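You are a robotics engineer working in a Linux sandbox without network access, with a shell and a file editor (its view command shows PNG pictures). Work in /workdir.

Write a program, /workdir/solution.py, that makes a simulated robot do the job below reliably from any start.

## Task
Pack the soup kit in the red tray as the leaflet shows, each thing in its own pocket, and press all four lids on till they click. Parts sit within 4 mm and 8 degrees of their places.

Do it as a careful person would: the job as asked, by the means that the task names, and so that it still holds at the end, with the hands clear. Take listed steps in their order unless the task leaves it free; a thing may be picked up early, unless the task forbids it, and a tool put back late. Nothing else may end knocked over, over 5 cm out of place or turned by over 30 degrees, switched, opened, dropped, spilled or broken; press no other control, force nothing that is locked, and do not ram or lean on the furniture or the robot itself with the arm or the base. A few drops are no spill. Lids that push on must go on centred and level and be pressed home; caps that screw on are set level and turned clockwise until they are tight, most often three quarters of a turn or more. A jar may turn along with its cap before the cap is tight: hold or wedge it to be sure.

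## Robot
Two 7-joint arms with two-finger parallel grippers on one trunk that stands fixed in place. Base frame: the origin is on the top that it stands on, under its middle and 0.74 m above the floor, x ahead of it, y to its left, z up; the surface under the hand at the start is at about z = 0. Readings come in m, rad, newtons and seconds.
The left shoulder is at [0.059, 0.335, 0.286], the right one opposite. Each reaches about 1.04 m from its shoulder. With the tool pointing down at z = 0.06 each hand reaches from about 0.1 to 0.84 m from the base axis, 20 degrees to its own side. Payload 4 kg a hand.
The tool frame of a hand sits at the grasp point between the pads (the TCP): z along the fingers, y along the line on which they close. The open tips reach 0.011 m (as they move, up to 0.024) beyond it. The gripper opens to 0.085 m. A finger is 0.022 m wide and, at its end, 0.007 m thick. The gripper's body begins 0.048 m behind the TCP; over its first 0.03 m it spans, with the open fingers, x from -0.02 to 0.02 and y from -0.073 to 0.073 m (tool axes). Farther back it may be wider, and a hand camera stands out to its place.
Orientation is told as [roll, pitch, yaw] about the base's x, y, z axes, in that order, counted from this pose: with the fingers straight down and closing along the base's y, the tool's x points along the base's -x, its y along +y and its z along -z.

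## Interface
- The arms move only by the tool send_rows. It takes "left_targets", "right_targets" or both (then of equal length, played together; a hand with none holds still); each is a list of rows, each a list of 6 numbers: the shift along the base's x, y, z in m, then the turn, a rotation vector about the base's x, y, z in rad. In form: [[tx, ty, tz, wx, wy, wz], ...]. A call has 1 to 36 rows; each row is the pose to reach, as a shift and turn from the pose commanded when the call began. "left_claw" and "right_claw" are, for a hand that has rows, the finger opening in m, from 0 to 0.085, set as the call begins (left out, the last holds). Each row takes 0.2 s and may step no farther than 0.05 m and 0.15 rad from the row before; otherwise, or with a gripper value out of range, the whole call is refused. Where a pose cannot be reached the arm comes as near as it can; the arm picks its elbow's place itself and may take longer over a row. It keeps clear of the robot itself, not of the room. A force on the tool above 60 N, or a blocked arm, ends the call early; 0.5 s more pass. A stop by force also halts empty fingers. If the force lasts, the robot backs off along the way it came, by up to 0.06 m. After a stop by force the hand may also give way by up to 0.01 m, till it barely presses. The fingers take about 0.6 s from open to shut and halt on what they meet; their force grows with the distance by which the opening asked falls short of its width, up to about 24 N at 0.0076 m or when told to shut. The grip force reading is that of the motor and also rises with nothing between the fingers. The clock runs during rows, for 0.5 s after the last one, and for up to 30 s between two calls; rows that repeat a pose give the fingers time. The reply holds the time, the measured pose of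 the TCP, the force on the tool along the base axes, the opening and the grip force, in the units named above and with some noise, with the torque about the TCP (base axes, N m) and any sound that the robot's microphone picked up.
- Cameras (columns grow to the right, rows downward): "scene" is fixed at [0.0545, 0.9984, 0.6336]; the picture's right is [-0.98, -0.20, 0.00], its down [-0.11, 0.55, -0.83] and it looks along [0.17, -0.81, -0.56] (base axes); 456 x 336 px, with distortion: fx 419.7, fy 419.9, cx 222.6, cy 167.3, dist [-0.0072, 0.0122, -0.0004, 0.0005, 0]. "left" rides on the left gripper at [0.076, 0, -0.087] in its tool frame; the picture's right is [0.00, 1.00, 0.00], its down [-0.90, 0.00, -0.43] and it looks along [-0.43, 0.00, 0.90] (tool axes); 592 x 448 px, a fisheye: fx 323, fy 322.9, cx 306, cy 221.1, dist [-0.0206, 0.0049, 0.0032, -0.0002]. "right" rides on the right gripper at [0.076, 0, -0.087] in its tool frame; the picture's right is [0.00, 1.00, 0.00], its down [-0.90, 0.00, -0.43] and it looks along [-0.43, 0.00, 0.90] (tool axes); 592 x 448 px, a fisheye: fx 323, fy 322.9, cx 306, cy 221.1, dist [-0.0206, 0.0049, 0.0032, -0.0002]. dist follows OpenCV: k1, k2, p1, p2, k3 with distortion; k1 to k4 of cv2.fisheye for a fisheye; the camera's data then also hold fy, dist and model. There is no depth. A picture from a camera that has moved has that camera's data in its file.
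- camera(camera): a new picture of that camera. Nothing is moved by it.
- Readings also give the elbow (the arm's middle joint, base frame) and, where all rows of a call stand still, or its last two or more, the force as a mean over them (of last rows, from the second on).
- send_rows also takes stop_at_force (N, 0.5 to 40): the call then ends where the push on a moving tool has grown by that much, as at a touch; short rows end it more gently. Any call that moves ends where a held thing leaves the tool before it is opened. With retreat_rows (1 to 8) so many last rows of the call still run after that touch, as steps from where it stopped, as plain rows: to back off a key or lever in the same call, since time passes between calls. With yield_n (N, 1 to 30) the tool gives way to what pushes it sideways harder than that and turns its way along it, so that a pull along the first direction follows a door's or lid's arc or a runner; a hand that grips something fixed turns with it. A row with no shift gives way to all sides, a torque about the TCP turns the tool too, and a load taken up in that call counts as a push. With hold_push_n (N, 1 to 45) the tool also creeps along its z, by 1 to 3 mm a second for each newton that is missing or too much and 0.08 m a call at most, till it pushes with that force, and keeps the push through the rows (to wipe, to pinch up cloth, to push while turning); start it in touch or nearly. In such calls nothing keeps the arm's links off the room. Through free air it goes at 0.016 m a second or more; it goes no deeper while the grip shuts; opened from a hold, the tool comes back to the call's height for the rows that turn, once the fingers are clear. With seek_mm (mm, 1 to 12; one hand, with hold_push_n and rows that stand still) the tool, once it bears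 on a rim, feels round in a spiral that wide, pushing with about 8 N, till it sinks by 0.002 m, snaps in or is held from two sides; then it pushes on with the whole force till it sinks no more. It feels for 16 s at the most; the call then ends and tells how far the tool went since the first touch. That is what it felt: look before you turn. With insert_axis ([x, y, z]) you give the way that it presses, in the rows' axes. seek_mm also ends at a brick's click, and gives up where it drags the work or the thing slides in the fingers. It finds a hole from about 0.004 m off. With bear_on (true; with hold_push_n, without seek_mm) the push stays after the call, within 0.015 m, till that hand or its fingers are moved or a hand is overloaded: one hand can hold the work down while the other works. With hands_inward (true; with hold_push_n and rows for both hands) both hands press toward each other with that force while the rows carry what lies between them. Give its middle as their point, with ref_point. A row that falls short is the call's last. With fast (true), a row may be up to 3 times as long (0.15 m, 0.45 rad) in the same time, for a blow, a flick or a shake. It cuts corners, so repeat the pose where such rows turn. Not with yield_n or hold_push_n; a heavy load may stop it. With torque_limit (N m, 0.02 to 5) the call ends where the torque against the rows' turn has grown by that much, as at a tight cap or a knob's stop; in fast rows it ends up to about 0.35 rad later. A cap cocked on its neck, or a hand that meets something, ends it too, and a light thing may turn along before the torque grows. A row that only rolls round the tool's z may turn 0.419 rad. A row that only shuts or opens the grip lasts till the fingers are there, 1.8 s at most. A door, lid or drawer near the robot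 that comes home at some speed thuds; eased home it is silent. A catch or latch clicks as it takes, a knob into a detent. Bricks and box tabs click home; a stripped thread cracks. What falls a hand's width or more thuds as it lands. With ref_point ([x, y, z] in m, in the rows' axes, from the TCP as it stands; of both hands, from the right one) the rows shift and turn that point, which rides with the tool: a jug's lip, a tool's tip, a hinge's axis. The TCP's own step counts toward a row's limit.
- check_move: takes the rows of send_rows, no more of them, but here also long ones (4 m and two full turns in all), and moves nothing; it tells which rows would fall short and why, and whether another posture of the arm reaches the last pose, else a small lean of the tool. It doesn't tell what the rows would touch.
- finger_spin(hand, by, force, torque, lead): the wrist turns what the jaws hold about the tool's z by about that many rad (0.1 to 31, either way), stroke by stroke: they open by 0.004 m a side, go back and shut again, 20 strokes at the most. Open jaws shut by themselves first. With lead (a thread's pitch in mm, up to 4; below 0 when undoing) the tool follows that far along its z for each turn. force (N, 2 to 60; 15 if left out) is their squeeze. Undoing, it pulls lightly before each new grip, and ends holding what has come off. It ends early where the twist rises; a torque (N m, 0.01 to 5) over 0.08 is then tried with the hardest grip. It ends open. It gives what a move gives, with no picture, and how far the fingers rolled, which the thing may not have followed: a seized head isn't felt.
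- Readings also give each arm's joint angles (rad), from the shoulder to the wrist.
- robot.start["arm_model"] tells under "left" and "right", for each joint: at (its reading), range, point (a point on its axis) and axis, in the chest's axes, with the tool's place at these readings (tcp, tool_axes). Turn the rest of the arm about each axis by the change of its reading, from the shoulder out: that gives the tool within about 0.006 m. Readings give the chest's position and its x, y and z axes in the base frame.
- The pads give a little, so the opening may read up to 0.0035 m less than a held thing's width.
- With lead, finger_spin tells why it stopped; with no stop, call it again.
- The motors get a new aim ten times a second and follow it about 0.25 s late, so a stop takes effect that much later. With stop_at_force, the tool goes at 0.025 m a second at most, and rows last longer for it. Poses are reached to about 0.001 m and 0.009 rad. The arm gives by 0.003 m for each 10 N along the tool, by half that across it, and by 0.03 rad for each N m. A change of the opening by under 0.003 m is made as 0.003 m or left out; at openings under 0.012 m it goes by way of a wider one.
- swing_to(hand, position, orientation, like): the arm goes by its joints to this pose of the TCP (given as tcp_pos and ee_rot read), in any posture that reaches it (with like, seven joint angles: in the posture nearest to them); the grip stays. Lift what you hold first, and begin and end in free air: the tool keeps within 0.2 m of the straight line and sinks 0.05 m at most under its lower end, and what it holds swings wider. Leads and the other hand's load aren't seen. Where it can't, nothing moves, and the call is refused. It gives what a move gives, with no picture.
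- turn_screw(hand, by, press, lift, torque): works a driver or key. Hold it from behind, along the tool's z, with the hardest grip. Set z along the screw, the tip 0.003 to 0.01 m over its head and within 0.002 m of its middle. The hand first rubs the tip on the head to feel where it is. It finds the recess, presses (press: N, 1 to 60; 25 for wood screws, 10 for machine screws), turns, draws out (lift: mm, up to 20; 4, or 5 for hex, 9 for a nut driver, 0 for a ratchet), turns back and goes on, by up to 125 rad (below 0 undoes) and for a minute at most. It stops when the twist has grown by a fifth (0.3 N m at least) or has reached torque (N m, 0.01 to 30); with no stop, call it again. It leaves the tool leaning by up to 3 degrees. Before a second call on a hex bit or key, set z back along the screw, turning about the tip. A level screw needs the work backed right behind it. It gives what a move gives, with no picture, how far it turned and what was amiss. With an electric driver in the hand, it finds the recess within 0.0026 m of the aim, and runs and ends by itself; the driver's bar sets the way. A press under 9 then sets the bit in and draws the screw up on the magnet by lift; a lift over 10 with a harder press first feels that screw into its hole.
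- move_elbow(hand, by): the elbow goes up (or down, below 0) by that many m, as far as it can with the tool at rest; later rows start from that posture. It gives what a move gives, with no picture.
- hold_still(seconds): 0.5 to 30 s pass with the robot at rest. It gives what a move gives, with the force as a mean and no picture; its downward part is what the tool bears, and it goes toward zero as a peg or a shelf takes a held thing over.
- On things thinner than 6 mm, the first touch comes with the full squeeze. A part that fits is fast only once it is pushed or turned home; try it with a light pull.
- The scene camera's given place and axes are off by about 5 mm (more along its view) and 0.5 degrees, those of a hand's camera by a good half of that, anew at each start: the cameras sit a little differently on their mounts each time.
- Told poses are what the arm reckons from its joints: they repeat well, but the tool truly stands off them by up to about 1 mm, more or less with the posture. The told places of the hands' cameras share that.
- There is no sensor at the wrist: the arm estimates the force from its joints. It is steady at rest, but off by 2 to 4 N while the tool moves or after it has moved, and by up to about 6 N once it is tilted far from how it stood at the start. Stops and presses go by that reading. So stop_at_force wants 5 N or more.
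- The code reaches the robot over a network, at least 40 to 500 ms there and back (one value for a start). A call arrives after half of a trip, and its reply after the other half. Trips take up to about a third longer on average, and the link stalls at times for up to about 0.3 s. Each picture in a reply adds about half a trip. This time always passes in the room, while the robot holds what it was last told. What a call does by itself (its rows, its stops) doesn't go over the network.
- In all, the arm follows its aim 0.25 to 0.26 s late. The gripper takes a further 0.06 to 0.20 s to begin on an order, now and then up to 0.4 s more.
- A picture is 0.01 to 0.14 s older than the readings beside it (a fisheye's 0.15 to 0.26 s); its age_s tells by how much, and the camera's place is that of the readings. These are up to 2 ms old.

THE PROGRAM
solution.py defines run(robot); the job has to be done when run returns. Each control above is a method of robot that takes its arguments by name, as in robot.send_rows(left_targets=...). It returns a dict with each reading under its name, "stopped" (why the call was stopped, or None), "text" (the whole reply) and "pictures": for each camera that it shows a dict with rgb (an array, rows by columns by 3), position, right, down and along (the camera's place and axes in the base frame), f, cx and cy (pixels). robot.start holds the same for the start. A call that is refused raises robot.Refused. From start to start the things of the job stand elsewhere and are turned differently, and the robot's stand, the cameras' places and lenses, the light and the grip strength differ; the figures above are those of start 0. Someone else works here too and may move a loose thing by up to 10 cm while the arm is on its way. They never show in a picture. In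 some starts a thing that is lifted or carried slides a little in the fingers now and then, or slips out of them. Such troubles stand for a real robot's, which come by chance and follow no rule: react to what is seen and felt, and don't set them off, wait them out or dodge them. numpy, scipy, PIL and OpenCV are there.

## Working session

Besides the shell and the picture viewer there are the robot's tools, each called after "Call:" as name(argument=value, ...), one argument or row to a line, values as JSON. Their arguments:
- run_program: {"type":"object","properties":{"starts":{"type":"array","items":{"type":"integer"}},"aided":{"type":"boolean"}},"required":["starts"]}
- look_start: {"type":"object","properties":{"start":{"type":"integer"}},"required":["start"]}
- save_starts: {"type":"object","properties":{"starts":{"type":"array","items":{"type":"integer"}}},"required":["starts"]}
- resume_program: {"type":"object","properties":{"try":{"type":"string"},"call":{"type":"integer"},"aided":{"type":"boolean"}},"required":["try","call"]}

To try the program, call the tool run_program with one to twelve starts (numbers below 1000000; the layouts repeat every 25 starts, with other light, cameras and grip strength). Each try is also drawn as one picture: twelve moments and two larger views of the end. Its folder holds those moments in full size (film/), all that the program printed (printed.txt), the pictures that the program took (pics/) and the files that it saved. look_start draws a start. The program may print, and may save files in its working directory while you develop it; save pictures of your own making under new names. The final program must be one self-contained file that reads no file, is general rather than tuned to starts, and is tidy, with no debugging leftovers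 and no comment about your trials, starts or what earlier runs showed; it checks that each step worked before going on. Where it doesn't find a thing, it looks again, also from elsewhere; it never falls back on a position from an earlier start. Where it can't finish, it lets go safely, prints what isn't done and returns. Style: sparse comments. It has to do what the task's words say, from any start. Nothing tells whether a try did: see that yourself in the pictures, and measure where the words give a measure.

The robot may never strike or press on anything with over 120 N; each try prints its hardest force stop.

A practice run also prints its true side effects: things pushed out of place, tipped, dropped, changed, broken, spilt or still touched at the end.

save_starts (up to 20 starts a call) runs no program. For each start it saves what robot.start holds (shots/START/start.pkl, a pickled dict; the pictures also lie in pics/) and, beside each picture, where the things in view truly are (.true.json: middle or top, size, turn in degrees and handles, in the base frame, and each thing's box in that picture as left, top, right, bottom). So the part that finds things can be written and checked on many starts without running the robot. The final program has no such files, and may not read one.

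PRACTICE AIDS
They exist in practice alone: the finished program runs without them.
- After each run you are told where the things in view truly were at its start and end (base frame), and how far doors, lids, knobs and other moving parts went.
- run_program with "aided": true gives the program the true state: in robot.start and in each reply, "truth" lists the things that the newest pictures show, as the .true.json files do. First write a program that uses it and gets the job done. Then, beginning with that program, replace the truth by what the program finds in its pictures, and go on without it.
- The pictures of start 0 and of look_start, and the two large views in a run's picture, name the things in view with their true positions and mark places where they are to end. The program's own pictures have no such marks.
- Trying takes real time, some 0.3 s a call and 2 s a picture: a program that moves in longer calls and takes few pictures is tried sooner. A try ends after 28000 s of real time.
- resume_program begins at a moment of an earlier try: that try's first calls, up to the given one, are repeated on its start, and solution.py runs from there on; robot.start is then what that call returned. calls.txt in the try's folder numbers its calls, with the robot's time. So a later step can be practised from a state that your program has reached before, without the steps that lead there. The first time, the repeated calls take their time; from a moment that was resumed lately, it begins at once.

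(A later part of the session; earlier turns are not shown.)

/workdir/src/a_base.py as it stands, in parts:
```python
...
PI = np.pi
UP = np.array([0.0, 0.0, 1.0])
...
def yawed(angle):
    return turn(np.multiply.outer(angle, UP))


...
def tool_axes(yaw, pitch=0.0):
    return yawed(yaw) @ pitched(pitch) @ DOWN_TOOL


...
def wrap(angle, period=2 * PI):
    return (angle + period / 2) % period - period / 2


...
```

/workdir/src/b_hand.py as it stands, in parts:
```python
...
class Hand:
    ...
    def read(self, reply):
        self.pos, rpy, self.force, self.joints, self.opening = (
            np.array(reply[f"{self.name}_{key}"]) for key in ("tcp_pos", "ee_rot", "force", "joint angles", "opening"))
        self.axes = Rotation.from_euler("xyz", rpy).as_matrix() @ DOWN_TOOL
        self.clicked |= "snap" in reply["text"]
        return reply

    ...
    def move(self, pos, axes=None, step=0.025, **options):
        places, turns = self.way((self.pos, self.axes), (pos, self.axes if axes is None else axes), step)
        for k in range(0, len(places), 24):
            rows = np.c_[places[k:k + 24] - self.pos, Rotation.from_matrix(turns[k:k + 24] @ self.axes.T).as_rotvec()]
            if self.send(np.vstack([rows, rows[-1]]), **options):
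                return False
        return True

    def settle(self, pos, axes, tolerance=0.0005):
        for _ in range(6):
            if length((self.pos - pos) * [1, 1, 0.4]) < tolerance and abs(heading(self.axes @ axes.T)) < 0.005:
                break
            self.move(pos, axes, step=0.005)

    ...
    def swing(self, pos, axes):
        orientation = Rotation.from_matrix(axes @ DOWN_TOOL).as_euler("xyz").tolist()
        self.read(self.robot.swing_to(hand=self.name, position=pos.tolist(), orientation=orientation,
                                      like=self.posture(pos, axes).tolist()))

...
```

Call:
run_program(
  starts=[7,32,6],
  aided=true,
)

```text
start 7: the program ran to its end; ended at 372 s after 206 calls; force stops 0; side effects: kt tofu0 broken; picture: runs/030_start7/film.png
truly, at the start (base frame, m): black soup ball middle [0.278, 0.422, 0.023], turned 177.0 degrees; black soup ball middle [0.155, 0.411, 0.013], turned 171.0 degrees; black soup ball middle [0.229, 0.482, 0.023], turned -78.0 degrees; white fish ball middle [0.311, 0.335, 0.023], turned -89.0 degrees; white fish ball middle [0.157, 0.336, 0.013], turned 140.0 degrees; white fish ball middle [0.145, 0.509, 0.013], turned -124.0 degrees; fried tofu piece middle [0.391, 0.331, 0.022], turned -115.0 degrees; fried tofu piece middle [0.391, 0.404, 0.022], turned -99.0 degrees; dumpling middle [0.485, 0.346, 0.024], turned -136.0 degrees; dumpling middle [0.469, 0.406, 0.024], turned -80.0 degrees; small lime middle [0.368, 0.457, 0.023], turned 163.0 degrees; braised quail egg middle [0.474, 0.583, 0.012], turned -22.0 degrees; white seasoning pot middle [0.156, 0.25, 0.013], turned 72.0 degrees; yellow seasoning pot middle [0.139, 0.152, 0.013], turned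 43.0 degrees; blue seasoning pot middle [0.229, 0.172, 0.023], turned 43.0 degrees; pot lid middle [0.134, 0.014, 0.005], turned -100.0 degrees
truly, at the end (base frame, m): black soup ball middle [0.278, 0.423, 0.023], turned 177.0 degrees; black soup ball middle [0.155, 0.411, 0.013], turned 171.0 degrees; black soup ball middle [0.229, 0.482, 0.023], turned -78.0 degrees; white fish ball middle [0.311, 0.335, 0.023], turned -85.0 degrees; white fish ball middle [0.157, 0.336, 0.013], turned 140.0 degrees; white fish ball middle [0.145, 0.509, 0.013], turned -124.0 degrees; fried tofu piece middle [0.444, 0.312, 0.02], turned -122.0 degrees; fried tofu piece middle [0.391, 0.404, 0.022], turned -99.0 degrees; dumpling middle [0.487, 0.348, 0.024], turned -137.0 degrees; dumpling middle [0.469, 0.406, 0.024], turned -80.0 degrees; small lime middle [0.368, 0.457, 0.023], turned 163.0 degrees; braised quail egg middle [0.474, 0.582, 0.012], turned -21.0 degrees; white seasoning pot middle [0.156, 0.25, 0.013], turned 72.0 degrees; yellow seasoning pot middle [0.139, 0.152, 0.013], turned 43.0 degrees; blue seasoning pot middle [0.229, 0.172, 0.023], turned 43.0 degrees; pot lid middle [0.134, 0.014, 0.005], turned -100.0 degrees

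start 32: the program ran to its end; ended at 359 s after 200 calls; force stops 0; side effects: kt tofu0 broken; picture: runs/030_start32/film.png
truly, at the start (base frame, m): black soup ball middle [0.278, 0.422, 0.023], turned 177.0 degrees; black soup ball middle [0.155, 0.411, 0.013], turned 171.0 degrees; black soup ball middle [0.23, 0.482, 0.023], turned -78.0 degrees; white fish ball middle [0.311, 0.334, 0.023], turned -89.0 degrees; white fish ball middle [0.157, 0.336, 0.013], turned 140.0 degrees; white fish ball middle [0.145, 0.509, 0.013], turned -124.0 degrees; fried tofu piece middle [0.391, 0.331, 0.022], turned -115.0 degrees; fried tofu piece middle [0.391, 0.404, 0.022], turned -99.0 degrees; dumpling middle [0.485, 0.346, 0.024], turned -136.0 degrees; dumpling middle [0.469, 0.405, 0.024], turned -80.0 degrees; small lime middle [0.368, 0.457, 0.023], turned 163.0 degrees; braised quail egg middle [0.474, 0.582, 0.012], turned -22.0 degrees; white seasoning pot middle [0.156, 0.25, 0.013], turned 72.0 degrees; yellow seasoning pot middle [0.139, 0.152, 0.013], turned 43.0 degrees; blue seasoning pot middle [0.229, 0.172, 0.023], turned 43.0 degrees; pot lid middle [0.134, 0.014, 0.005], turned -100.0 degrees
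truly, at the end (base frame, m): black soup ball middle [0.279, 0.422, 0.023], turned 177.0 degrees; black soup ball middle [0.155, 0.411, 0.013], turned 171.0 degrees; black soup ball middle [0.23, 0.482, 0.023], turned -78.0 degrees; white fish ball middle [0.311, 0.335, 0.023], turned -86.0 degrees; white fish ball middle [0.157, 0.336, 0.013], turned 140.0 degrees; white fish ball middle [0.145, 0.509, 0.013], turned -124.0 degrees; fried tofu piece middle [0.391, 0.331, 0.022], turned -115.0 degrees; fried tofu piece middle [0.391, 0.404, 0.022], turned -99.0 degrees; dumpling middle [0.435, 0.351, 0.024], turned -139.0 degrees; dumpling middle [0.469, 0.405, 0.024], turned -80.0 degrees; small lime middle [0.368, 0.457, 0.023], turned 163.0 degrees; braised quail egg middle [0.475, 0.583, 0.012], turned -21.0 degrees; white seasoning pot middle [0.156, 0.25, 0.013], turned 72.0 degrees; yellow seasoning pot middle [0.139, 0.152, 0.013], turned 43.0 degrees; blue seasoning pot middle [0.229, 0.172, 0.023], turned 43.0 degrees; pot lid middle [0.134, 0.014, 0.005], turned -100.0 degrees

start 6: the program ran to its end; ended at 347 s after 180 calls; force stops 0; side effects: kt tofu0 broken; kt dumpling0 broken; picture: runs/030_start6/film.png
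truly, at the start (base frame, m): black soup ball middle [0.252, 0.386, 0.023], turned 146.0 degrees; black soup ball middle [0.152, 0.345, 0.013], turned 57.0 degrees; black soup ball middle [0.23, 0.482, 0.023], turned -78.0 degrees; white fish ball middle [0.311, 0.334, 0.023], turned -89.0 degrees; white fish ball middle [0.312, 0.407, 0.023], turned -78.0 degrees; white fish ball middle [0.31, 0.479, 0.023], turned -83.0 degrees; fried tofu piece middle [0.391, 0.331, 0.022], turned -115.0 degrees; fried tofu piece middle [0.418, 0.486, 0.022], turned -111.0 degrees; dumpling middle [0.473, 0.33, 0.024], turned -91.0 degrees; dumpling middle [0.419, 0.396, 0.024], turned 16.0 degrees; small lime middle [0.375, 0.54, 0.013], turned 75.0 degrees; braised quail egg middle [0.561, 0.527, 0.012], turned -168.0 degrees; white seasoning pot middle [0.167, 0.421, 0.013], turned -54.0 degrees; yellow seasoning pot middle [0.172, 0.165, 0.013], turned 88.0 degrees; blue seasoning pot middle [0.232, 0.322, 0.023], turned -106.0 degrees; pot lid middle [0.178, -0.025, 0.011], turned 116.0 degrees
truly, at the end (base frame, m): black soup ball middle [0.252, 0.386, 0.023], turned 146.0 degrees; black soup ball middle [0.152, 0.345, 0.013], turned 57.0 degrees; black soup ball middle [0.23, 0.482, 0.023], turned -78.0 degrees; white fish ball middle [0.311, 0.334, 0.023], turned -87.0 degrees; white fish ball middle [0.312, 0.407, 0.023], turned -78.0 degrees; white fish ball middle [0.31, 0.479, 0.023], turned -83.0 degrees; fried tofu piece middle [0.391, 0.33, 0.022], turned -115.0 degrees; fried tofu piece middle [0.418, 0.486, 0.022], turned -111.0 degrees; dumpling middle [0.473, 0.33, 0.024], turned -91.0 degrees; dumpling middle [0.419, 0.396, 0.024], turned 15.0 degrees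; small lime middle [0.375, 0.54, 0.013], turned 75.0 degrees; braised quail egg middle [0.561, 0.527, 0.012], turned -168.0 degrees; white seasoning pot middle [0.167, 0.421, 0.013], turned -54.0 degrees; yellow seasoning pot middle [0.172, 0.165, 0.013], turned 88.0 degrees; blue seasoning pot middle [0.232, 0.322, 0.023], turned -106.0 degrees; pot lid middle [0.178, -0.025, 0.011], turned 116.0 degrees
```

```bash
cd /workdir; for s in 7 32 6; do echo "#### $s"; cut -c1-130 runs/030_start$s/log.txt; done
```

```text
#### 7
== black soup ball {'name': 'black soup ball', 'centre': [0.278, 0.422, 0.023], 'size': [0.028, 0.028, 0.026], 'yaw': 177.0, 'tilt
ask 28.0: 28.0 F 1.1 | 28.0 F 1.0 None None [0.028, 0.028, 0.026] []
ask 27.0: 28.0 F 2.5 | 28.0 F 2.6 None None [0.028, 0.028, 0.026] []
ask 26.0: 28.0 F 10.4 | 28.0 F 4.1 stopped in row 5 (left hand): the held thing left the tool; the commanded pose is now the measu
ask 25.0: 27.6 F 6.7 | 27.6 F 7.3 None None [0.028, 0.028, 0.026] []
ask 24.0: 27.6 F 11.9 | 27.6 F 11.7 None None [0.028, 0.028, 0.026] []
ask 23.0: 27.2 F 15.5 | 27.2 F 15.2 None None [0.028, 0.028, 0.026] []
ask 22.0: 27.2 F 19.8 | 27.2 F 20.3 None None [0.028, 0.028, 0.026] []
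ask 21.0: 27.2 F 24.5 | 27.2 F 24.4 None None [0.028, 0.028, 0.026] []
ask 19.0: 26.8 F 40.2 | 26.8 F 40.2 None None [0.028, 0.028, 0.026] []
== white fish ball {'name': 'white fish ball', 'centre': [0.311, 0.335, 0.023], 'size': [0.028, 0.028, 0.026], 'yaw': -89.0, 'tilt
ask 28.0: 28.0 F 0.0 | 28.0 F 0.1 None None [0.028, 0.028, 0.026] []
ask 27.0: 28.0 F 0.9 | 28.0 F 1.0 None None [0.028, 0.028, 0.026] []
ask 26.0: 27.6 F 1.6 | 27.6 F 3.1 stopped in row 5 (left hand): the held thing left the tool; the commanded pose is now the measur
ask 25.0: 27.2 F 6.2 | 27.2 F 6.3 None None [0.028, 0.028, 0.026] []
ask 24.0: 26.8 F 10.3 | 26.8 F 10.3 None None [0.028, 0.028, 0.026] []
ask 23.0: 26.8 F 12.1 | 26.8 F 12.2 None None [0.028, 0.028, 0.026] []
ask 22.0: 26.4 F 19.9 | 26.4 F 19.3 None None [0.028, 0.028, 0.026] []
ask 21.0: 26.4 F 23.6 | 26.4 F 23.4 None None [0.028, 0.028, 0.026] []
ask 19.0: 26.0 F 31.6 | 26.0 F 32.3 None None [0.028, 0.028, 0.026] []
== fried tofu piece {'name': 'fried tofu piece', 'centre': [0.391, 0.331, 0.022], 'size': [0.03, 0.03, 0.024], 'yaw': -115.0, 'til
ask 30.0: 30.4 F 0.0 | 30.4 F 0.1 None None [0.03, 0.03, 0.024] []
ask 29.0: 29.6 F 0.1 | 29.6 F 0.0 None None [0.03, 0.03, 0.024] []
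ask 28.0: 28.4 F 0.1 | 28.4 F 0.1 None None [0.03, 0.03, 0.024] []
ask 27.0: 27.6 F 0.0 | 27.6 F 0.0 None None [0.03, 0.03, 0.024] []
ask 26.0: 26.4 F 0.1 | 26.4 F 0.0 None None [0.03, 0.03, 0.024] []
ask 25.0: 25.6 F 0.0 | 25.6 F 0.0 None None [0.03, 0.03, 0.024] []
ask 24.0: 24.4 F 0.0 | 24.4 F 0.0 None None [0.03, 0.03, 0.024] []
ask 23.0: 23.6 F 0.1 | 23.6 F 0.1 None None [0.03, 0.03, 0.024] []
ask 21.0: 21.6 F 0.1 | 21.6 F 0.1 None None [0.03, 0.03, 0.024] []
== dumpling {'name': 'dumpling', 'centre': [0.485, 0.346, 0.024], 'size': [0.03, 0.03, 0.028], 'yaw': -136.0, 'tilt': 0, 'foot_top
ask 30.0: 30.4 F 2.4 | 30.4 F 1.6 None None [0.03, 0.03, 0.028] []
ask 29.0: 29.2 F 0.8 | 29.2 F 0.4 None None [0.03, 0.03, 0.028] []
ask 28.0: 28.4 F 0.3 | 28.4 F 0.5 None None [0.03, 0.03, 0.028] []
ask 27.0: 27.6 F 0.5 | 27.6 F 1.4 None None [0.03, 0.03, 0.028] []
ask 26.0: 26.0 F 2.9 | 26.0 F 3.1 None None [0.03, 0.03, 0.028] []
ask 25.0: 25.6 F 3.6 | 25.6 F 3.3 None None [0.03, 0.03, 0.028] []
ask 24.0: 25.6 F 3.5 | 25.6 F 3.8 None None [0.03, 0.03, 0.028] []
ask 23.0: 24.8 F 4.6 | 24.8 F 4.7 None None [0.03, 0.03, 0.028] []
ask 21.0: 23.6 F 7.2 | 23.6 F 6.6 None None [0.03, 0.03, 0.028] []
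== small lime {'name': 'small lime', 'centre': [0.368, 0.457, 0.023], 'size': [0.028, 0.028, 0.026], 'yaw': 163.0, 'tilt': 0, 'foo
ask 28.0: 27.6 F 0.0 | 27.6 F 0.1 None None [0.028, 0.028, 0.026] []
ask 27.0: 27.2 F 1.3 | 27.2 F 1.0 None None [0.028, 0.028, 0.026] []
ask 26.0: 27.2 F 2.6 | 27.2 F 2.0 None None [0.028, 0.028, 0.026] []
ask 25.0: 26.8 F 5.0 | 26.8 F 5.3 None None [0.028, 0.028, 0.026] []
ask 24.0: 26.4 F 7.1 | 26.4 F 7.3 None None [0.028, 0.028, 0.026] []
ask 23.0: 26.4 F 10.7 | 26.4 F 10.8 None None [0.028, 0.028, 0.026] []
ask 22.0: 26.0 F 15.7 | 26.0 F 15.6 None None [0.028, 0.028, 0.026] []
ask 21.0: 26.0 F 20.3 | 26.0 F 19.6 None None [0.028, 0.028, 0.026] []
ask 19.0: 25.6 F 26.7 | 25.6 F 27.6 None None [0.028, 0.028, 0.026] []
== braised quail egg {'name': 'braised quail egg', 'centre': [0.474, 0.583, 0.012], 'size': [0.024, 0.024, 0.023], 'yaw': -22.0, '
ask 24.0: 24.0 F 0.0 | 24.0 F 0.2 None None [0.024, 0.024, 0.023] []
ask 23.0: 23.6 F 1.2 | 23.6 F 0.7 None None [0.024, 0.024, 0.023] []
ask 22.0: 23.6 F 5.0 | 23.6 F 4.7 None None [0.024, 0.024, 0.023] []
ask 21.0: 23.6 F 7.5 | 23.6 F 7.3 None None [0.024, 0.024, 0.023] []
ask 20.0: 23.6 F 16.2 | 23.6 F 15.6 None None [0.024, 0.024, 0.023] []
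ask 19.0: 23.6 F 20.3 | 23.6 F 20.1 None None [0.024, 0.024, 0.023] []
ask 18.0: 23.6 F 23.7 | 23.6 F 24.3 None None [0.024, 0.024, 0.023] []
ask 17.0: 23.6 F 25.0 | 23.6 F 25.0 None None [0.024, 0.024, 0.023] []
ask 15.0: 23.6 F 40.8 | 23.6 F 41.1 None None [0.024, 0.024, 0.023] []
#### 32
== black soup ball {'name': 'black soup ball', 'centre': [0.278, 0.422, 0.023], 'size': [0.028, 0.028, 0.026], 'yaw': 177.0, 'tilt
ask 28.0: 28.4 F 1.1 | 28.4 F 1.0 None None [0.028, 0.028, 0.026] []
ask 27.0: 28.1 F 1.9 | 28.1 F 2.1 None None [0.028, 0.028, 0.026] []
ask 26.0: 28.1 F 3.3 | 28.1 F 4.3 stopped in row 5 (left hand): the held thing left the tool; the commanded pose is now the measur
ask 25.0: 27.7 F 8.6 | 27.7 F 8.8 None None [0.028, 0.028, 0.026] []
ask 24.0: 27.7 F 13.0 | 27.7 F 12.7 None None [0.028, 0.028, 0.026] []
ask 23.0: 27.1 F 19.4 | 27.1 F 19.7 None None [0.028, 0.028, 0.026] []
ask 22.0: 27.1 F 23.4 | 27.1 F 23.0 None None [0.028, 0.028, 0.026] []
ask 21.0: 26.7 F 28.9 | 26.7 F 29.5 None None [0.028, 0.028, 0.026] []
ask 19.0: 26.7 F 33.7 | 26.7 F 33.1 None None [0.028, 0.028, 0.026] []
== white fish ball {'name': 'white fish ball', 'centre': [0.311, 0.334, 0.023], 'size': [0.028, 0.028, 0.026], 'yaw': -89.0, 'tilt
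ask 28.0: 28.4 F 0.1 | 28.4 F 0.0 None None [0.028, 0.028, 0.026] []
ask 27.0: 28.1 F 1.3 | 28.1 F 1.0 None None [0.028, 0.028, 0.026] []
ask 26.0: 27.7 F 4.4 | 27.7 F 4.3 None None [0.028, 0.028, 0.026] []
ask 25.0: 27.1 F 7.7 | 27.1 F 8.2 None None [0.028, 0.028, 0.026] []
ask 24.0: 27.1 F 11.2 | 27.1 F 10.8 None None [0.028, 0.028, 0.026] []
ask 23.0: 26.7 F 16.6 | 26.7 F 16.7 None None [0.028, 0.028, 0.026] []
ask 22.0: 26.7 F 21.0 | 26.7 F 20.9 None None [0.028, 0.028, 0.026] []
ask 21.0: 26.4 F 21.2 | 26.4 F 21.1 None None [0.028, 0.028, 0.026] []
ask 19.0: 26.4 F 32.8 | 26.4 F 32.9 None None [0.028, 0.028, 0.026] []
== fried tofu piece {'name': 'fried tofu piece', 'centre': [0.391, 0.331, 0.022], 'size': [0.03, 0.03, 0.024], 'yaw': -115.0, 'til
ask 30.0: 30.4 F 0.0 | 30.4 F 0.1 None None [0.03, 0.03, 0.024] []
ask 29.0: 30.0 F 0.2 | 30.0 F 1.0 None None [0.03, 0.03, 0.024] []
ask 28.0: 28.1 F 1.0 | 28.1 F 1.3 None None [0.03, 0.03, 0.024] []
ask 27.0: 26.4 F 3.0 | 26.4 F 2.7 None None [0.03, 0.03, 0.024] []
ask 26.0: 26.4 F 0.1 | 26.4 F 0.0 stopped in row 5 (left hand): the held thing left the tool; the commanded pose is now the measur
ask 25.0: 25.7 F 0.3 | 25.7 F 0.3 None None [0.03, 0.03, 0.024] []
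ask 24.0: 24.1 F 1.1 | 24.1 F 1.0 None None [0.03, 0.03, 0.024] []
ask 23.0: 23.8 F 1.7 | 23.8 F 1.2 None None [0.03, 0.03, 0.024] []
ask 21.0: 21.1 F 4.8 | 21.1 F 5.4 None None [0.03, 0.03, 0.024] []
== dumpling {'name': 'dumpling', 'centre': [0.485, 0.346, 0.024], 'size': [0.03, 0.03, 0.028], 'yaw': -136.0, 'tilt': 0, 'foot_top
ask 30.0: 30.0 F 0.1 | 30.0 F 0.1 None None [0.03, 0.03, 0.028] []
ask 29.0: 29.0 F 0.0 | 29.0 F 0.0 None None [0.03, 0.03, 0.028] []
ask 28.0: 28.1 F 0.0 | 28.1 F 0.1 None None [0.03, 0.03, 0.028] []
ask 27.0: 27.1 F 0.0 | 27.1 F 0.0 None None [0.03, 0.03, 0.028] []
ask 26.0: 26.1 F 0.0 | 26.1 F 0.2 None None [0.03, 0.03, 0.028] []
ask 25.0: 25.1 F 0.0 | 25.1 F 0.1 None None [0.03, 0.03, 0.028] []
ask 24.0: 24.1 F 0.1 | 24.1 F 0.2 None None [0.03, 0.03, 0.028] []
ask 23.0: 23.1 F 0.0 | 23.1 F 0.0 None None [0.03, 0.03, 0.028] []
ask 21.0: 21.1 F 0.1 | 21.1 F 0.1 None None [0.03, 0.03, 0.028] []
== small lime {'name': 'small lime', 'centre': [0.368, 0.457, 0.023], 'size': [0.028, 0.028, 0.026], 'yaw': 163.0, 'tilt': 0, 'foo
ask 28.0: 28.1 F 0.0 | 28.1 F 0.0 None None [0.028, 0.028, 0.026] []
ask 27.0: 27.1 F 0.6 | 27.1 F 0.8 None None [0.028, 0.028, 0.026] []
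ask 26.0: 27.1 F 1.6 | 27.1 F 1.4 None None [0.028, 0.028, 0.026] []
ask 25.0: 26.7 F 4.3 | 26.7 F 4.9 None None [0.028, 0.028, 0.026] []
ask 24.0: 26.4 F 9.0 | 26.4 F 9.6 None None [0.028, 0.028, 0.026] []
ask 23.0: 26.4 F 13.2 | 26.4 F 12.7 None None [0.028, 0.028, 0.026] []
ask 22.0: 26.1 F 14.3 | 26.1 F 15.2 None None [0.028, 0.028, 0.026] []
ask 21.0: 26.1 F 21.9 | 26.1 F 21.5 None None [0.028, 0.028, 0.026] []
ask 19.0: 25.7 F 32.5 | 25.7 F 32.0 None None [0.028, 0.028, 0.026] []
== braised quail egg {'name': 'braised quail egg', 'centre': [0.474, 0.582, 0.012], 'size': [0.024, 0.024, 0.023], 'yaw': -22.0, '
ask 24.0: 24.1 F 0.1 | 24.1 F 0.1 None None [0.024, 0.024, 0.023] []
ask 23.0: 23.8 F 1.3 | 23.8 F 1.6 None None [0.024, 0.024, 0.023] []
ask 22.0: 23.8 F 4.3 | 23.8 F 4.4 None None [0.024, 0.024, 0.023] []
ask 21.0: 23.8 F 9.8 | 23.8 F 10.1 None None [0.024, 0.024, 0.023] []
ask 20.0: 23.8 F 13.1 | 23.8 F 13.7 None None [0.024, 0.024, 0.023] []
ask 19.0: 23.8 F 22.1 | 23.8 F 21.4 None None [0.024, 0.024, 0.023] []
ask 18.0: 23.8 F 26.6 | 23.8 F 26.5 None None [0.024, 0.024, 0.023] []
ask 17.0: 23.8 F 33.6 | 23.8 F 34.1 None None [0.024, 0.024, 0.023] []
ask 15.0: 23.8 F 34.2 | 23.8 F 34.0 None None [0.024, 0.024, 0.023] []
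#### 6
== black soup ball {'name': 'black soup ball', 'centre': [0.252, 0.386, 0.023], 'size': [0.028, 0.028, 0.026], 'yaw': 146.0, 'tilt
ask 28.0: 27.5 F 0.0 | 27.5 F 0.0 None None [0.028, 0.028, 0.026] []
ask 27.0: 26.2 F 0.0 | 26.2 F 0.1 None None [0.028, 0.028, 0.026] []
ask 26.0: 25.6 F 0.1 | 25.6 F 0.1 None None [0.028, 0.028, 0.026] []
ask 25.0: 24.3 F 0.1 | 24.3 F 0.1 None None [0.028, 0.028, 0.026] []
ask 24.0: 23.7 F 0.0 | 23.7 F 0.2 None None [0.028, 0.028, 0.026] []
ask 23.0: 22.4 F 0.1 | 22.4 F 0.1 None None [0.028, 0.028, 0.026] []
ask 22.0: 21.8 F 0.0 | 21.8 F 0.1 None None [0.028, 0.028, 0.026] []
ask 21.0: 20.5 F 0.0 | 20.5 F 0.1 None None [0.028, 0.028, 0.026] []
ask 19.0: 18.2 F 0.0 | 18.2 F 0.1 None None [0.028, 0.028, 0.026] []
== white fish ball {'name': 'white fish ball', 'centre': [0.311, 0.334, 0.023], 'size': [0.028, 0.028, 0.026], 'yaw': -89.0, 'tilt
ask 28.0: 28.2 F 0.4 | 28.2 F 0.8 None None [0.028, 0.028, 0.026] []
ask 27.0: 27.5 F 1.9 | 27.5 F 1.8 None None [0.028, 0.028, 0.026] []
ask 26.0: 27.5 F 3.5 | 27.5 F 3.7 stopped in row 5 (left hand): the held thing left the tool; the commanded pose is now the measur
ask 25.0: 27.5 F 5.9 | 27.5 F 6.0 None None [0.028, 0.028, 0.026] []
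ask 24.0: 27.2 F 10.4 | 27.2 F 10.1 None None [0.028, 0.028, 0.026] []
ask 23.0: 27.2 F 13.2 | 26.9 F 13.1 None None [0.028, 0.028, 0.026] []
ask 22.0: 26.9 F 15.1 | 26.9 F 15.2 None None [0.028, 0.028, 0.026] []
ask 21.0: 26.9 F 16.3 | 26.9 F 16.5 None None [0.028, 0.028, 0.026] []
ask 19.0: 26.2 F 25.6 | 26.2 F 24.5 None None [0.028, 0.028, 0.026] []
== fried tofu piece {'name': 'fried tofu piece', 'centre': [0.391, 0.331, 0.022], 'size': [0.03, 0.03, 0.024], 'yaw': -115.0, 'til
ask 30.0: 30.1 F 0.0 | 30.1 F 0.1 None None [0.03, 0.03, 0.024] []
ask 29.0: 29.4 F 1.0 | 29.4 F 0.9 None None [0.03, 0.03, 0.024] []
ask 28.0: 28.2 F 0.0 | 28.5 F 1.0 stopped in row 5 (left hand): the held thing left the tool; the commanded pose is now the measur
ask 27.0: 25.9 F 2.1 | 25.9 F 1.9 None None [0.03, 0.03, 0.024] []
ask 26.0: 26.2 F 1.3 | 26.2 F 1.4 None None [0.03, 0.03, 0.024] []
ask 25.0: 24.3 F 3.8 | 24.3 F 4.3 None None [0.03, 0.03, 0.024] []
ask 24.0: 24.3 F 0.7 | 24.3 F 0.9 stopped in row 4 (left hand): the held thing left the tool; the commanded pose is now the measur
ask 23.0: 23.0 F 1.6 | 23.0 F 2.0 None None [0.03, 0.03, 0.024] []
ask 21.0: 22.1 F 2.3 | 22.1 F 1.1 stopped in row 5 (left hand): the held thing left the tool; the commanded pose is now the measur
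== dumpling {'name': 'dumpling', 'centre': [0.473, 0.33, 0.024], 'size': [0.03, 0.03, 0.028], 'yaw': -91.0, 'tilt': 0, 'foot_top_z
ask 30.0: 29.4 F 0.0 | 29.4 F 0.0 None None [0.03, 0.03, 0.028] []
ask 29.0: 28.8 F 0.1 | 28.8 F 0.3 None None [0.03, 0.03, 0.028] []
ask 28.0: 28.5 F 0.4 | 28.5 F 0.2 None None [0.03, 0.03, 0.028] []
ask 27.0: 26.9 F 1.9 | 26.9 F 2.1 None None [0.03, 0.03, 0.028] []
ask 26.0: 25.9 F 2.6 | 25.9 F 2.5 None None [0.03, 0.03, 0.028] []
ask 25.0: 25.9 F 2.5 | 25.9 F 1.9 None None [0.03, 0.03, 0.028] []
ask 24.0: 25.6 F 3.4 | 25.6 F 3.2 None None [0.03, 0.03, 0.028] []
ask 23.0: 23.0 F 0.5 | 23.0 F 0.6 stopped in row 5 (left hand): the held thing left the tool; the commanded pose is now the measur
ask 21.0: 21.8 F 3.4 | 21.1 F 3.1 None None [0.03, 0.03, 0.028] []
== small lime {'name': 'small lime', 'centre': [0.375, 0.54, 0.013], 'size': [0.028, 0.028, 0.026], 'yaw': 75.0, 'tilt': 0, 'foot_
ask 28.0: 28.2 F 0.1 | 28.2 F 0.0 None None [0.028, 0.028, 0.026] []
ask 27.0: 27.2 F 0.4 | 27.2 F 0.7 None None [0.028, 0.028, 0.026] []
ask 26.0: 27.2 F 1.7 | 27.2 F 1.9 stopped in row 5 (left hand): the held thing left the tool; the commanded pose is now the measur
ask 25.0: 26.9 F 3.6 | 26.9 F 4.4 None None [0.028, 0.028, 0.026] []
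ask 24.0: 26.2 F 8.0 | 26.2 F 8.1 None None [0.028, 0.028, 0.026] []
ask 23.0: 26.2 F 10.2 | 26.2 F 10.8 None None [0.028, 0.028, 0.026] []
ask 22.0: 25.9 F 13.4 | 25.9 F 13.5 None None [0.028, 0.028, 0.026] []
ask 21.0: 25.9 F 15.7 | 25.9 F 15.2 None None [0.028, 0.028, 0.026] []
ask 19.0: 25.6 F 25.2 | 25.6 F 25.3 None None [0.028, 0.028, 0.026] []
```

```bash
cd /workdir; cat > tmp/g2.py <<'E'
def run(robot):
    hand = Hand(robot, "left")
    L = open("log.txt", "w")
    hand.swing(np.array([0.33, 0.40, 0.30]), tool_axes(-PI / 2))
    T = robot.camera(camera="scene")["truth"]
    count = {}
    def still(n, claw=None):
        k = {} if claw is None else dict(left_claw=claw)
        return hand.read(robot.send_rows(left_targets=np.zeros((n, 6)).tolist(), **k))
    def mv(*a, **k):
        try: hand.move(*a, **k)
        except Trouble as t: print("   stop", str(t)[:70], file=L); hand.move(*a, **k)
    for i, o in enumerate(T):
        n = o["name"]
        if n not in ("fried tofu piece", "dumpling"): continue
        j = count[n] = count.get(n, -1) + 1
        if o["tilt"] > 3 or o["centre"][0] > 0.52: continue
        ask = ASK[j]
        print("==", n, j, "ask", ask, file=L, flush=True)
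        for rep in range(5):
            mv(np.r_[hand.pos[:2], 0.10]); still(4, 0.042)
            for _ in range(2):
                o = [t for t in still(1)["truth"] if t["name"] == n][j]
                c = np.array(o["centre"])
                ax = tool_axes(wrap(np.radians(o["yaw"]) + PI / 2, PI / 2) - PI / 2)
                mv(np.r_[c[:2], 0.10], ax)
            pos = c + UP * (0.022 if "tofu" in n else 0.019)
            mv(pos + UP * 0.01, ax); hand.settle(pos, ax)
            r0 = still(5, ask + 0.0035)
            r = still(5, ask); r2 = still(3)
            mv(pos + UP * 0.06, ax, step=0.008)
            mv(pos + [0, -0.15, 0.06], yawed(0.6) @ ax, step=0.02)
            mv(pos + UP * 0.06, ax, step=0.02)
            r3 = still(10)
            t = [t for t in r3["truth"] if t["name"] == n][j]
            print(" ".join("%.1f/%.1f%s" % (q["left_opening"] * 1000, q["left_finger_force"], "!" if q["stopped"] else "") for q in (r0, r, r2, r3)), "slide", np.round((np.array(t["centre"]) - hand.pos - (c - pos)) * 1000), t["tilt"], file=L, flush=True)
            mv(pos + UP * 0.01, ax); mv(pos + UP * 0.001, ax, step=0.003); still(5, 0.042)
    mv(np.r_[hand.pos[:2], 0.10])
ASK = [0.028, 0.027]
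E
cat src/a_base.py src/b_hand.py tmp/g2.py > solution.py; python3 -c "
import solution"
```

```text
(no output)
```

Call:
run_program(
  starts=[7,32,6,9,1],
  aided=true,
)

```text
start 7: the program ran to its end; ended at 653 s after 393 calls; force stops 0; side effects: kt tofu0 broken; kt tofu1 broken; picture: runs/031_start7/film.png
truly, at the start (base frame, m): black soup ball middle [0.278, 0.422, 0.023], turned 177.0 degrees; black soup ball middle [0.155, 0.411, 0.013], turned 171.0 degrees; black soup ball middle [0.229, 0.482, 0.023], turned -78.0 degrees; white fish ball middle [0.311, 0.335, 0.023], turned -89.0 degrees; white fish ball middle [0.157, 0.336, 0.013], turned 140.0 degrees; white fish ball middle [0.145, 0.509, 0.013], turned -124.0 degrees; fried tofu piece middle [0.391, 0.331, 0.022], turned -115.0 degrees; fried tofu piece middle [0.391, 0.404, 0.022], turned -99.0 degrees; dumpling middle [0.485, 0.346, 0.024], turned -136.0 degrees; dumpling middle [0.469, 0.406, 0.024], turned -80.0 degrees; small lime middle [0.368, 0.457, 0.023], turned 163.0 degrees; braised quail egg middle [0.474, 0.583, 0.012], turned -22.0 degrees; white seasoning pot middle [0.156, 0.25, 0.013], turned 72.0 degrees; yellow seasoning pot middle [0.139, 0.152, 0.013], turned 43.0 degrees; blue seasoning pot middle [0.229, 0.172, 0.023], turned 43.0 degrees; pot lid middle [0.134, 0.014, 0.005], turned -100.0 degrees
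truly, at the end (base frame, m): black soup ball middle [0.278, 0.422, 0.023], turned 177.0 degrees; black soup ball middle [0.155, 0.411, 0.013], turned 171.0 degrees; black soup ball middle [0.229, 0.482, 0.023], turned -78.0 degrees; white fish ball middle [0.311, 0.335, 0.023], turned -89.0 degrees; white fish ball middle [0.157, 0.336, 0.013], turned 140.0 degrees; white fish ball middle [0.145, 0.509, 0.013], turned -124.0 degrees; fried tofu piece middle [0.429, 0.349, 0.019], turned -111.0 degrees; fried tofu piece middle [0.39, 0.404, 0.022], turned -99.0 degrees; dumpling middle [0.483, 0.357, 0.024], turned -85.0 degrees; dumpling middle [0.465, 0.406, 0.024], turned -80.0 degrees; small lime middle [0.368, 0.457, 0.023], turned 163.0 degrees; braised quail egg middle [0.474, 0.583, 0.012], turned -22.0 degrees; white seasoning pot middle [0.156, 0.25, 0.013], turned 72.0 degrees; yellow seasoning pot middle [0.139, 0.152, 0.013], turned 43.0 degrees; blue seasoning pot middle [0.229, 0.172, 0.023], turned 43.0 degrees; pot lid middle [0.134, 0.014, 0.005], turned -100.0 degrees

start 32: the program ran to its end; ended at 755 s after 422 calls; force stops 0; side effects: none; picture: runs/031_start32/film.png
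truly, at the start (base frame, m): black soup ball middle [0.278, 0.422, 0.023], turned 177.0 degrees; black soup ball middle [0.155, 0.411, 0.013], turned 171.0 degrees; black soup ball middle [0.23, 0.482, 0.023], turned -78.0 degrees; white fish ball middle [0.311, 0.334, 0.023], turned -89.0 degrees; white fish ball middle [0.157, 0.336, 0.013], turned 140.0 degrees; white fish ball middle [0.145, 0.509, 0.013], turned -124.0 degrees; fried tofu piece middle [0.391, 0.331, 0.022], turned -115.0 degrees; fried tofu piece middle [0.391, 0.404, 0.022], turned -99.0 degrees; dumpling middle [0.485, 0.346, 0.024], turned -136.0 degrees; dumpling middle [0.469, 0.405, 0.024], turned -80.0 degrees; small lime middle [0.368, 0.457, 0.023], turned 163.0 degrees; braised quail egg middle [0.474, 0.582, 0.012], turned -22.0 degrees; white seasoning pot middle [0.156, 0.25, 0.013], turned 72.0 degrees; yellow seasoning pot middle [0.139, 0.152, 0.013], turned 43.0 degrees; blue seasoning pot middle [0.229, 0.172, 0.023], turned 43.0 degrees; pot lid middle [0.134, 0.014, 0.005], turned -100.0 degrees
truly, at the end (base frame, m): black soup ball middle [0.278, 0.422, 0.023], turned 177.0 degrees; black soup ball middle [0.155, 0.411, 0.013], turned 171.0 degrees; black soup ball middle [0.23, 0.482, 0.023], turned -78.0 degrees; white fish ball middle [0.311, 0.334, 0.023], turned -89.0 degrees; white fish ball middle [0.157, 0.336, 0.013], turned 140.0 degrees; white fish ball middle [0.145, 0.509, 0.013], turned -124.0 degrees; fried tofu piece middle [0.392, 0.33, 0.022], turned -116.0 degrees; fried tofu piece middle [0.393, 0.405, 0.022], turned -99.0 degrees; dumpling middle [0.486, 0.345, 0.024], turned -136.0 degrees; dumpling middle [0.469, 0.406, 0.024], turned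 -78.0 degrees; small lime middle [0.368, 0.457, 0.023], turned 163.0 degrees; braised quail egg middle [0.474, 0.582, 0.012], turned -22.0 degrees; white seasoning pot middle [0.156, 0.25, 0.013], turned 72.0 degrees; yellow seasoning pot middle [0.139, 0.152, 0.013], turned 43.0 degrees; blue seasoning pot middle [0.229, 0.172, 0.023], turned 43.0 degrees; pot lid middle [0.134, 0.014, 0.005], turned -100.0 degrees

start 6: the program ran to its end; ended at 728 s after 399 calls; force stops 0; side effects: kt tofu1 broken; picture: runs/031_start6/film.png
truly, at the start (base frame, m): black soup ball middle [0.252, 0.386, 0.023], turned 146.0 degrees; black soup ball middle [0.152, 0.345, 0.013], turned 57.0 degrees; black soup ball middle [0.23, 0.482, 0.023], turned -78.0 degrees; white fish ball middle [0.311, 0.334, 0.023], turned -89.0 degrees; white fish ball middle [0.312, 0.407, 0.023], turned -78.0 degrees; white fish ball middle [0.31, 0.479, 0.023], turned -83.0 degrees; fried tofu piece middle [0.391, 0.331, 0.022], turned -115.0 degrees; fried tofu piece middle [0.418, 0.486, 0.022], turned -111.0 degrees; dumpling middle [0.473, 0.33, 0.024], turned -91.0 degrees; dumpling middle [0.419, 0.396, 0.024], turned 16.0 degrees; small lime middle [0.375, 0.54, 0.013], turned 75.0 degrees; braised quail egg middle [0.561, 0.527, 0.012], turned -168.0 degrees; white seasoning pot middle [0.167, 0.421, 0.013], turned -54.0 degrees; yellow seasoning pot middle [0.172, 0.165, 0.013], turned 88.0 degrees; blue seasoning pot middle [0.232, 0.322, 0.023], turned -106.0 degrees; pot lid middle [0.178, -0.025, 0.011], turned 116.0 degrees
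truly, at the end (base frame, m): black soup ball middle [0.252, 0.386, 0.023], turned 146.0 degrees; black soup ball middle [0.152, 0.345, 0.013], turned 57.0 degrees; black soup ball middle [0.23, 0.482, 0.023], turned -78.0 degrees; white fish ball middle [0.311, 0.334, 0.023], turned -89.0 degrees; white fish ball middle [0.312, 0.407, 0.023], turned -78.0 degrees; white fish ball middle [0.31, 0.479, 0.023], turned -83.0 degrees; fried tofu piece middle [0.392, 0.331, 0.022], turned -115.0 degrees; fried tofu piece middle [0.419, 0.486, 0.02], turned -111.0 degrees; dumpling middle [0.472, 0.33, 0.024], turned -93.0 degrees; dumpling middle [0.419, 0.396, 0.024], turned 16.0 degrees; small lime middle [0.375, 0.54, 0.013], turned 75.0 degrees; braised quail egg middle [0.561, 0.527, 0.012], turned -168.0 degrees; white seasoning pot middle [0.167, 0.421, 0.013], turned -54.0 degrees; yellow seasoning pot middle [0.172, 0.165, 0.013], turned 88.0 degrees; blue seasoning pot middle [0.232, 0.322, 0.023], turned -106.0 degrees; pot lid middle [0.178, -0.025, 0.011], turned 116.0 degrees

start 9: the program ran to its end; ended at 594 s after 402 calls; force stops 0; side effects: kt tofu0 broken; kt dumpling1 broken; picture: runs/031_start9/film.png
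truly, at the start (base frame, m): black soup ball middle [0.262, 0.171, 0.023], turned 116.0 degrees; black soup ball middle [0.162, 0.33, 0.013], turned -155.0 degrees; black soup ball middle [0.23, 0.482, 0.023], turned -78.0 degrees; white fish ball middle [0.311, 0.334, 0.023], turned -89.0 degrees; white fish ball middle [0.312, 0.407, 0.023], turned -78.0 degrees; white fish ball middle [0.134, 0.493, 0.013], turned 24.0 degrees; fried tofu piece middle [0.391, 0.331, 0.022], turned -115.0 degrees; fried tofu piece middle [0.484, 0.516, 0.022], turned 97.0 degrees; dumpling middle [0.49, 0.323, 0.024], turned -74.0 degrees; dumpling middle [0.403, 0.41, 0.024], turned 77.0 degrees; small lime middle [0.348, 0.592, 0.013], turned -175.0 degrees; braised quail egg middle [0.574, 0.419, 0.012], turned -97.0 degrees; white seasoning pot middle [0.171, 0.419, 0.013], turned 71.0 degrees; yellow seasoning pot middle [0.213, 0.064, 0.023], turned 125.0 degrees; blue seasoning pot middle [0.183, 0.264, 0.02], turned -49.0 degrees; pot lid middle [0.216, -0.019, 0.015], turned 178.0 degrees
truly, at the end (base frame, m): black soup ball middle [0.262, 0.171, 0.023], turned 116.0 degrees; black soup ball middle [0.162, 0.33, 0.013], turned -155.0 degrees; black soup ball middle [0.23, 0.482, 0.023], turned -78.0 degrees; white fish ball middle [0.311, 0.334, 0.023], turned -89.0 degrees; white fish ball middle [0.312, 0.407, 0.023], turned -78.0 degrees; white fish ball middle [0.134, 0.493, 0.013], turned 24.0 degrees; fried tofu piece middle [0.392, 0.329, 0.022], turned -115.0 degrees; fried tofu piece middle [0.487, 0.517, 0.022], turned 97.0 degrees; dumpling middle [0.493, 0.323, 0.024], turned -76.0 degrees; dumpling middle [0.406, 0.41, 0.024], turned 77.0 degrees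; small lime middle [0.348, 0.592, 0.013], turned -175.0 degrees; braised quail egg middle [0.574, 0.419, 0.012], turned -97.0 degrees; white seasoning pot middle [0.171, 0.419, 0.013], turned 71.0 degrees; yellow seasoning pot middle [0.213, 0.064, 0.023], turned 125.0 degrees; blue seasoning pot middle [0.182, 0.264, 0.019], turned -48.0 degrees; pot lid middle [0.216, -0.019, 0.015], turned 178.0 degrees

start 1: the program ran to its end; ended at 607 s after 396 calls; force stops 0; side effects: none; picture: runs/031_start1/film.png
truly, at the start (base frame, m): black soup ball middle [0.223, 0.283, 0.023], turned -129.0 degrees; black soup ball middle [0.147, 0.288, 0.013], turned -58.0 degrees; black soup ball middle [0.156, 0.461, 0.013], turned 84.0 degrees; white fish ball middle [0.311, 0.334, 0.023], turned -89.0 degrees; white fish ball middle [0.312, 0.407, 0.023], turned -78.0 degrees; white fish ball middle [0.31, 0.479, 0.023], turned -83.0 degrees; fried tofu piece middle [0.391, 0.331, 0.022], turned -115.0 degrees; fried tofu piece middle [0.455, 0.472, 0.022], turned -27.0 degrees; dumpling middle [0.48, 0.366, 0.024], turned -164.0 degrees; dumpling middle [0.458, 0.422, 0.024], turned 5.0 degrees; small lime middle [0.328, 0.566, 0.013], turned 56.0 degrees; braised quail egg middle [0.55, 0.453, 0.011], turned 51.0 degrees; white seasoning pot middle [0.24, 0.209, 0.023], turned -136.0 degrees; yellow seasoning pot middle [0.161, 0.104, 0.013], turned 84.0 degrees; blue seasoning pot middle [0.15, 0.383, 0.013], turned -151.0 degrees; pot lid middle [0.252, -0.064, 0.015], turned 73.0 degrees
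truly, at the end (base frame, m): black soup ball middle [0.223, 0.283, 0.023], turned -129.0 degrees; black soup ball middle [0.147, 0.288, 0.013], turned -58.0 degrees; black soup ball middle [0.156, 0.461, 0.013], turned 84.0 degrees; white fish ball middle [0.311, 0.334, 0.023], turned -89.0 degrees; white fish ball middle [0.312, 0.407, 0.023], turned -78.0 degrees; white fish ball middle [0.31, 0.479, 0.023], turned -83.0 degrees; fried tofu piece middle [0.392, 0.33, 0.022], turned -115.0 degrees; fried tofu piece middle [0.459, 0.47, 0.022], turned -27.0 degrees; dumpling middle [0.483, 0.369, 0.024], turned -164.0 degrees; dumpling middle [0.46, 0.424, 0.024], turned 5.0 degrees; small lime middle [0.328, 0.566, 0.013], turned 56.0 degrees; braised quail egg middle [0.55, 0.453, 0.011], turned 51.0 degrees; white seasoning pot middle [0.24, 0.209, 0.023], turned -136.0 degrees; yellow seasoning pot middle [0.161, 0.104, 0.013], turned 84.0 degrees; blue seasoning pot middle [0.15, 0.383, 0.013], turned -151.0 degrees; pot lid middle [0.252, -0.064, 0.015], turned 73.0 degrees
```

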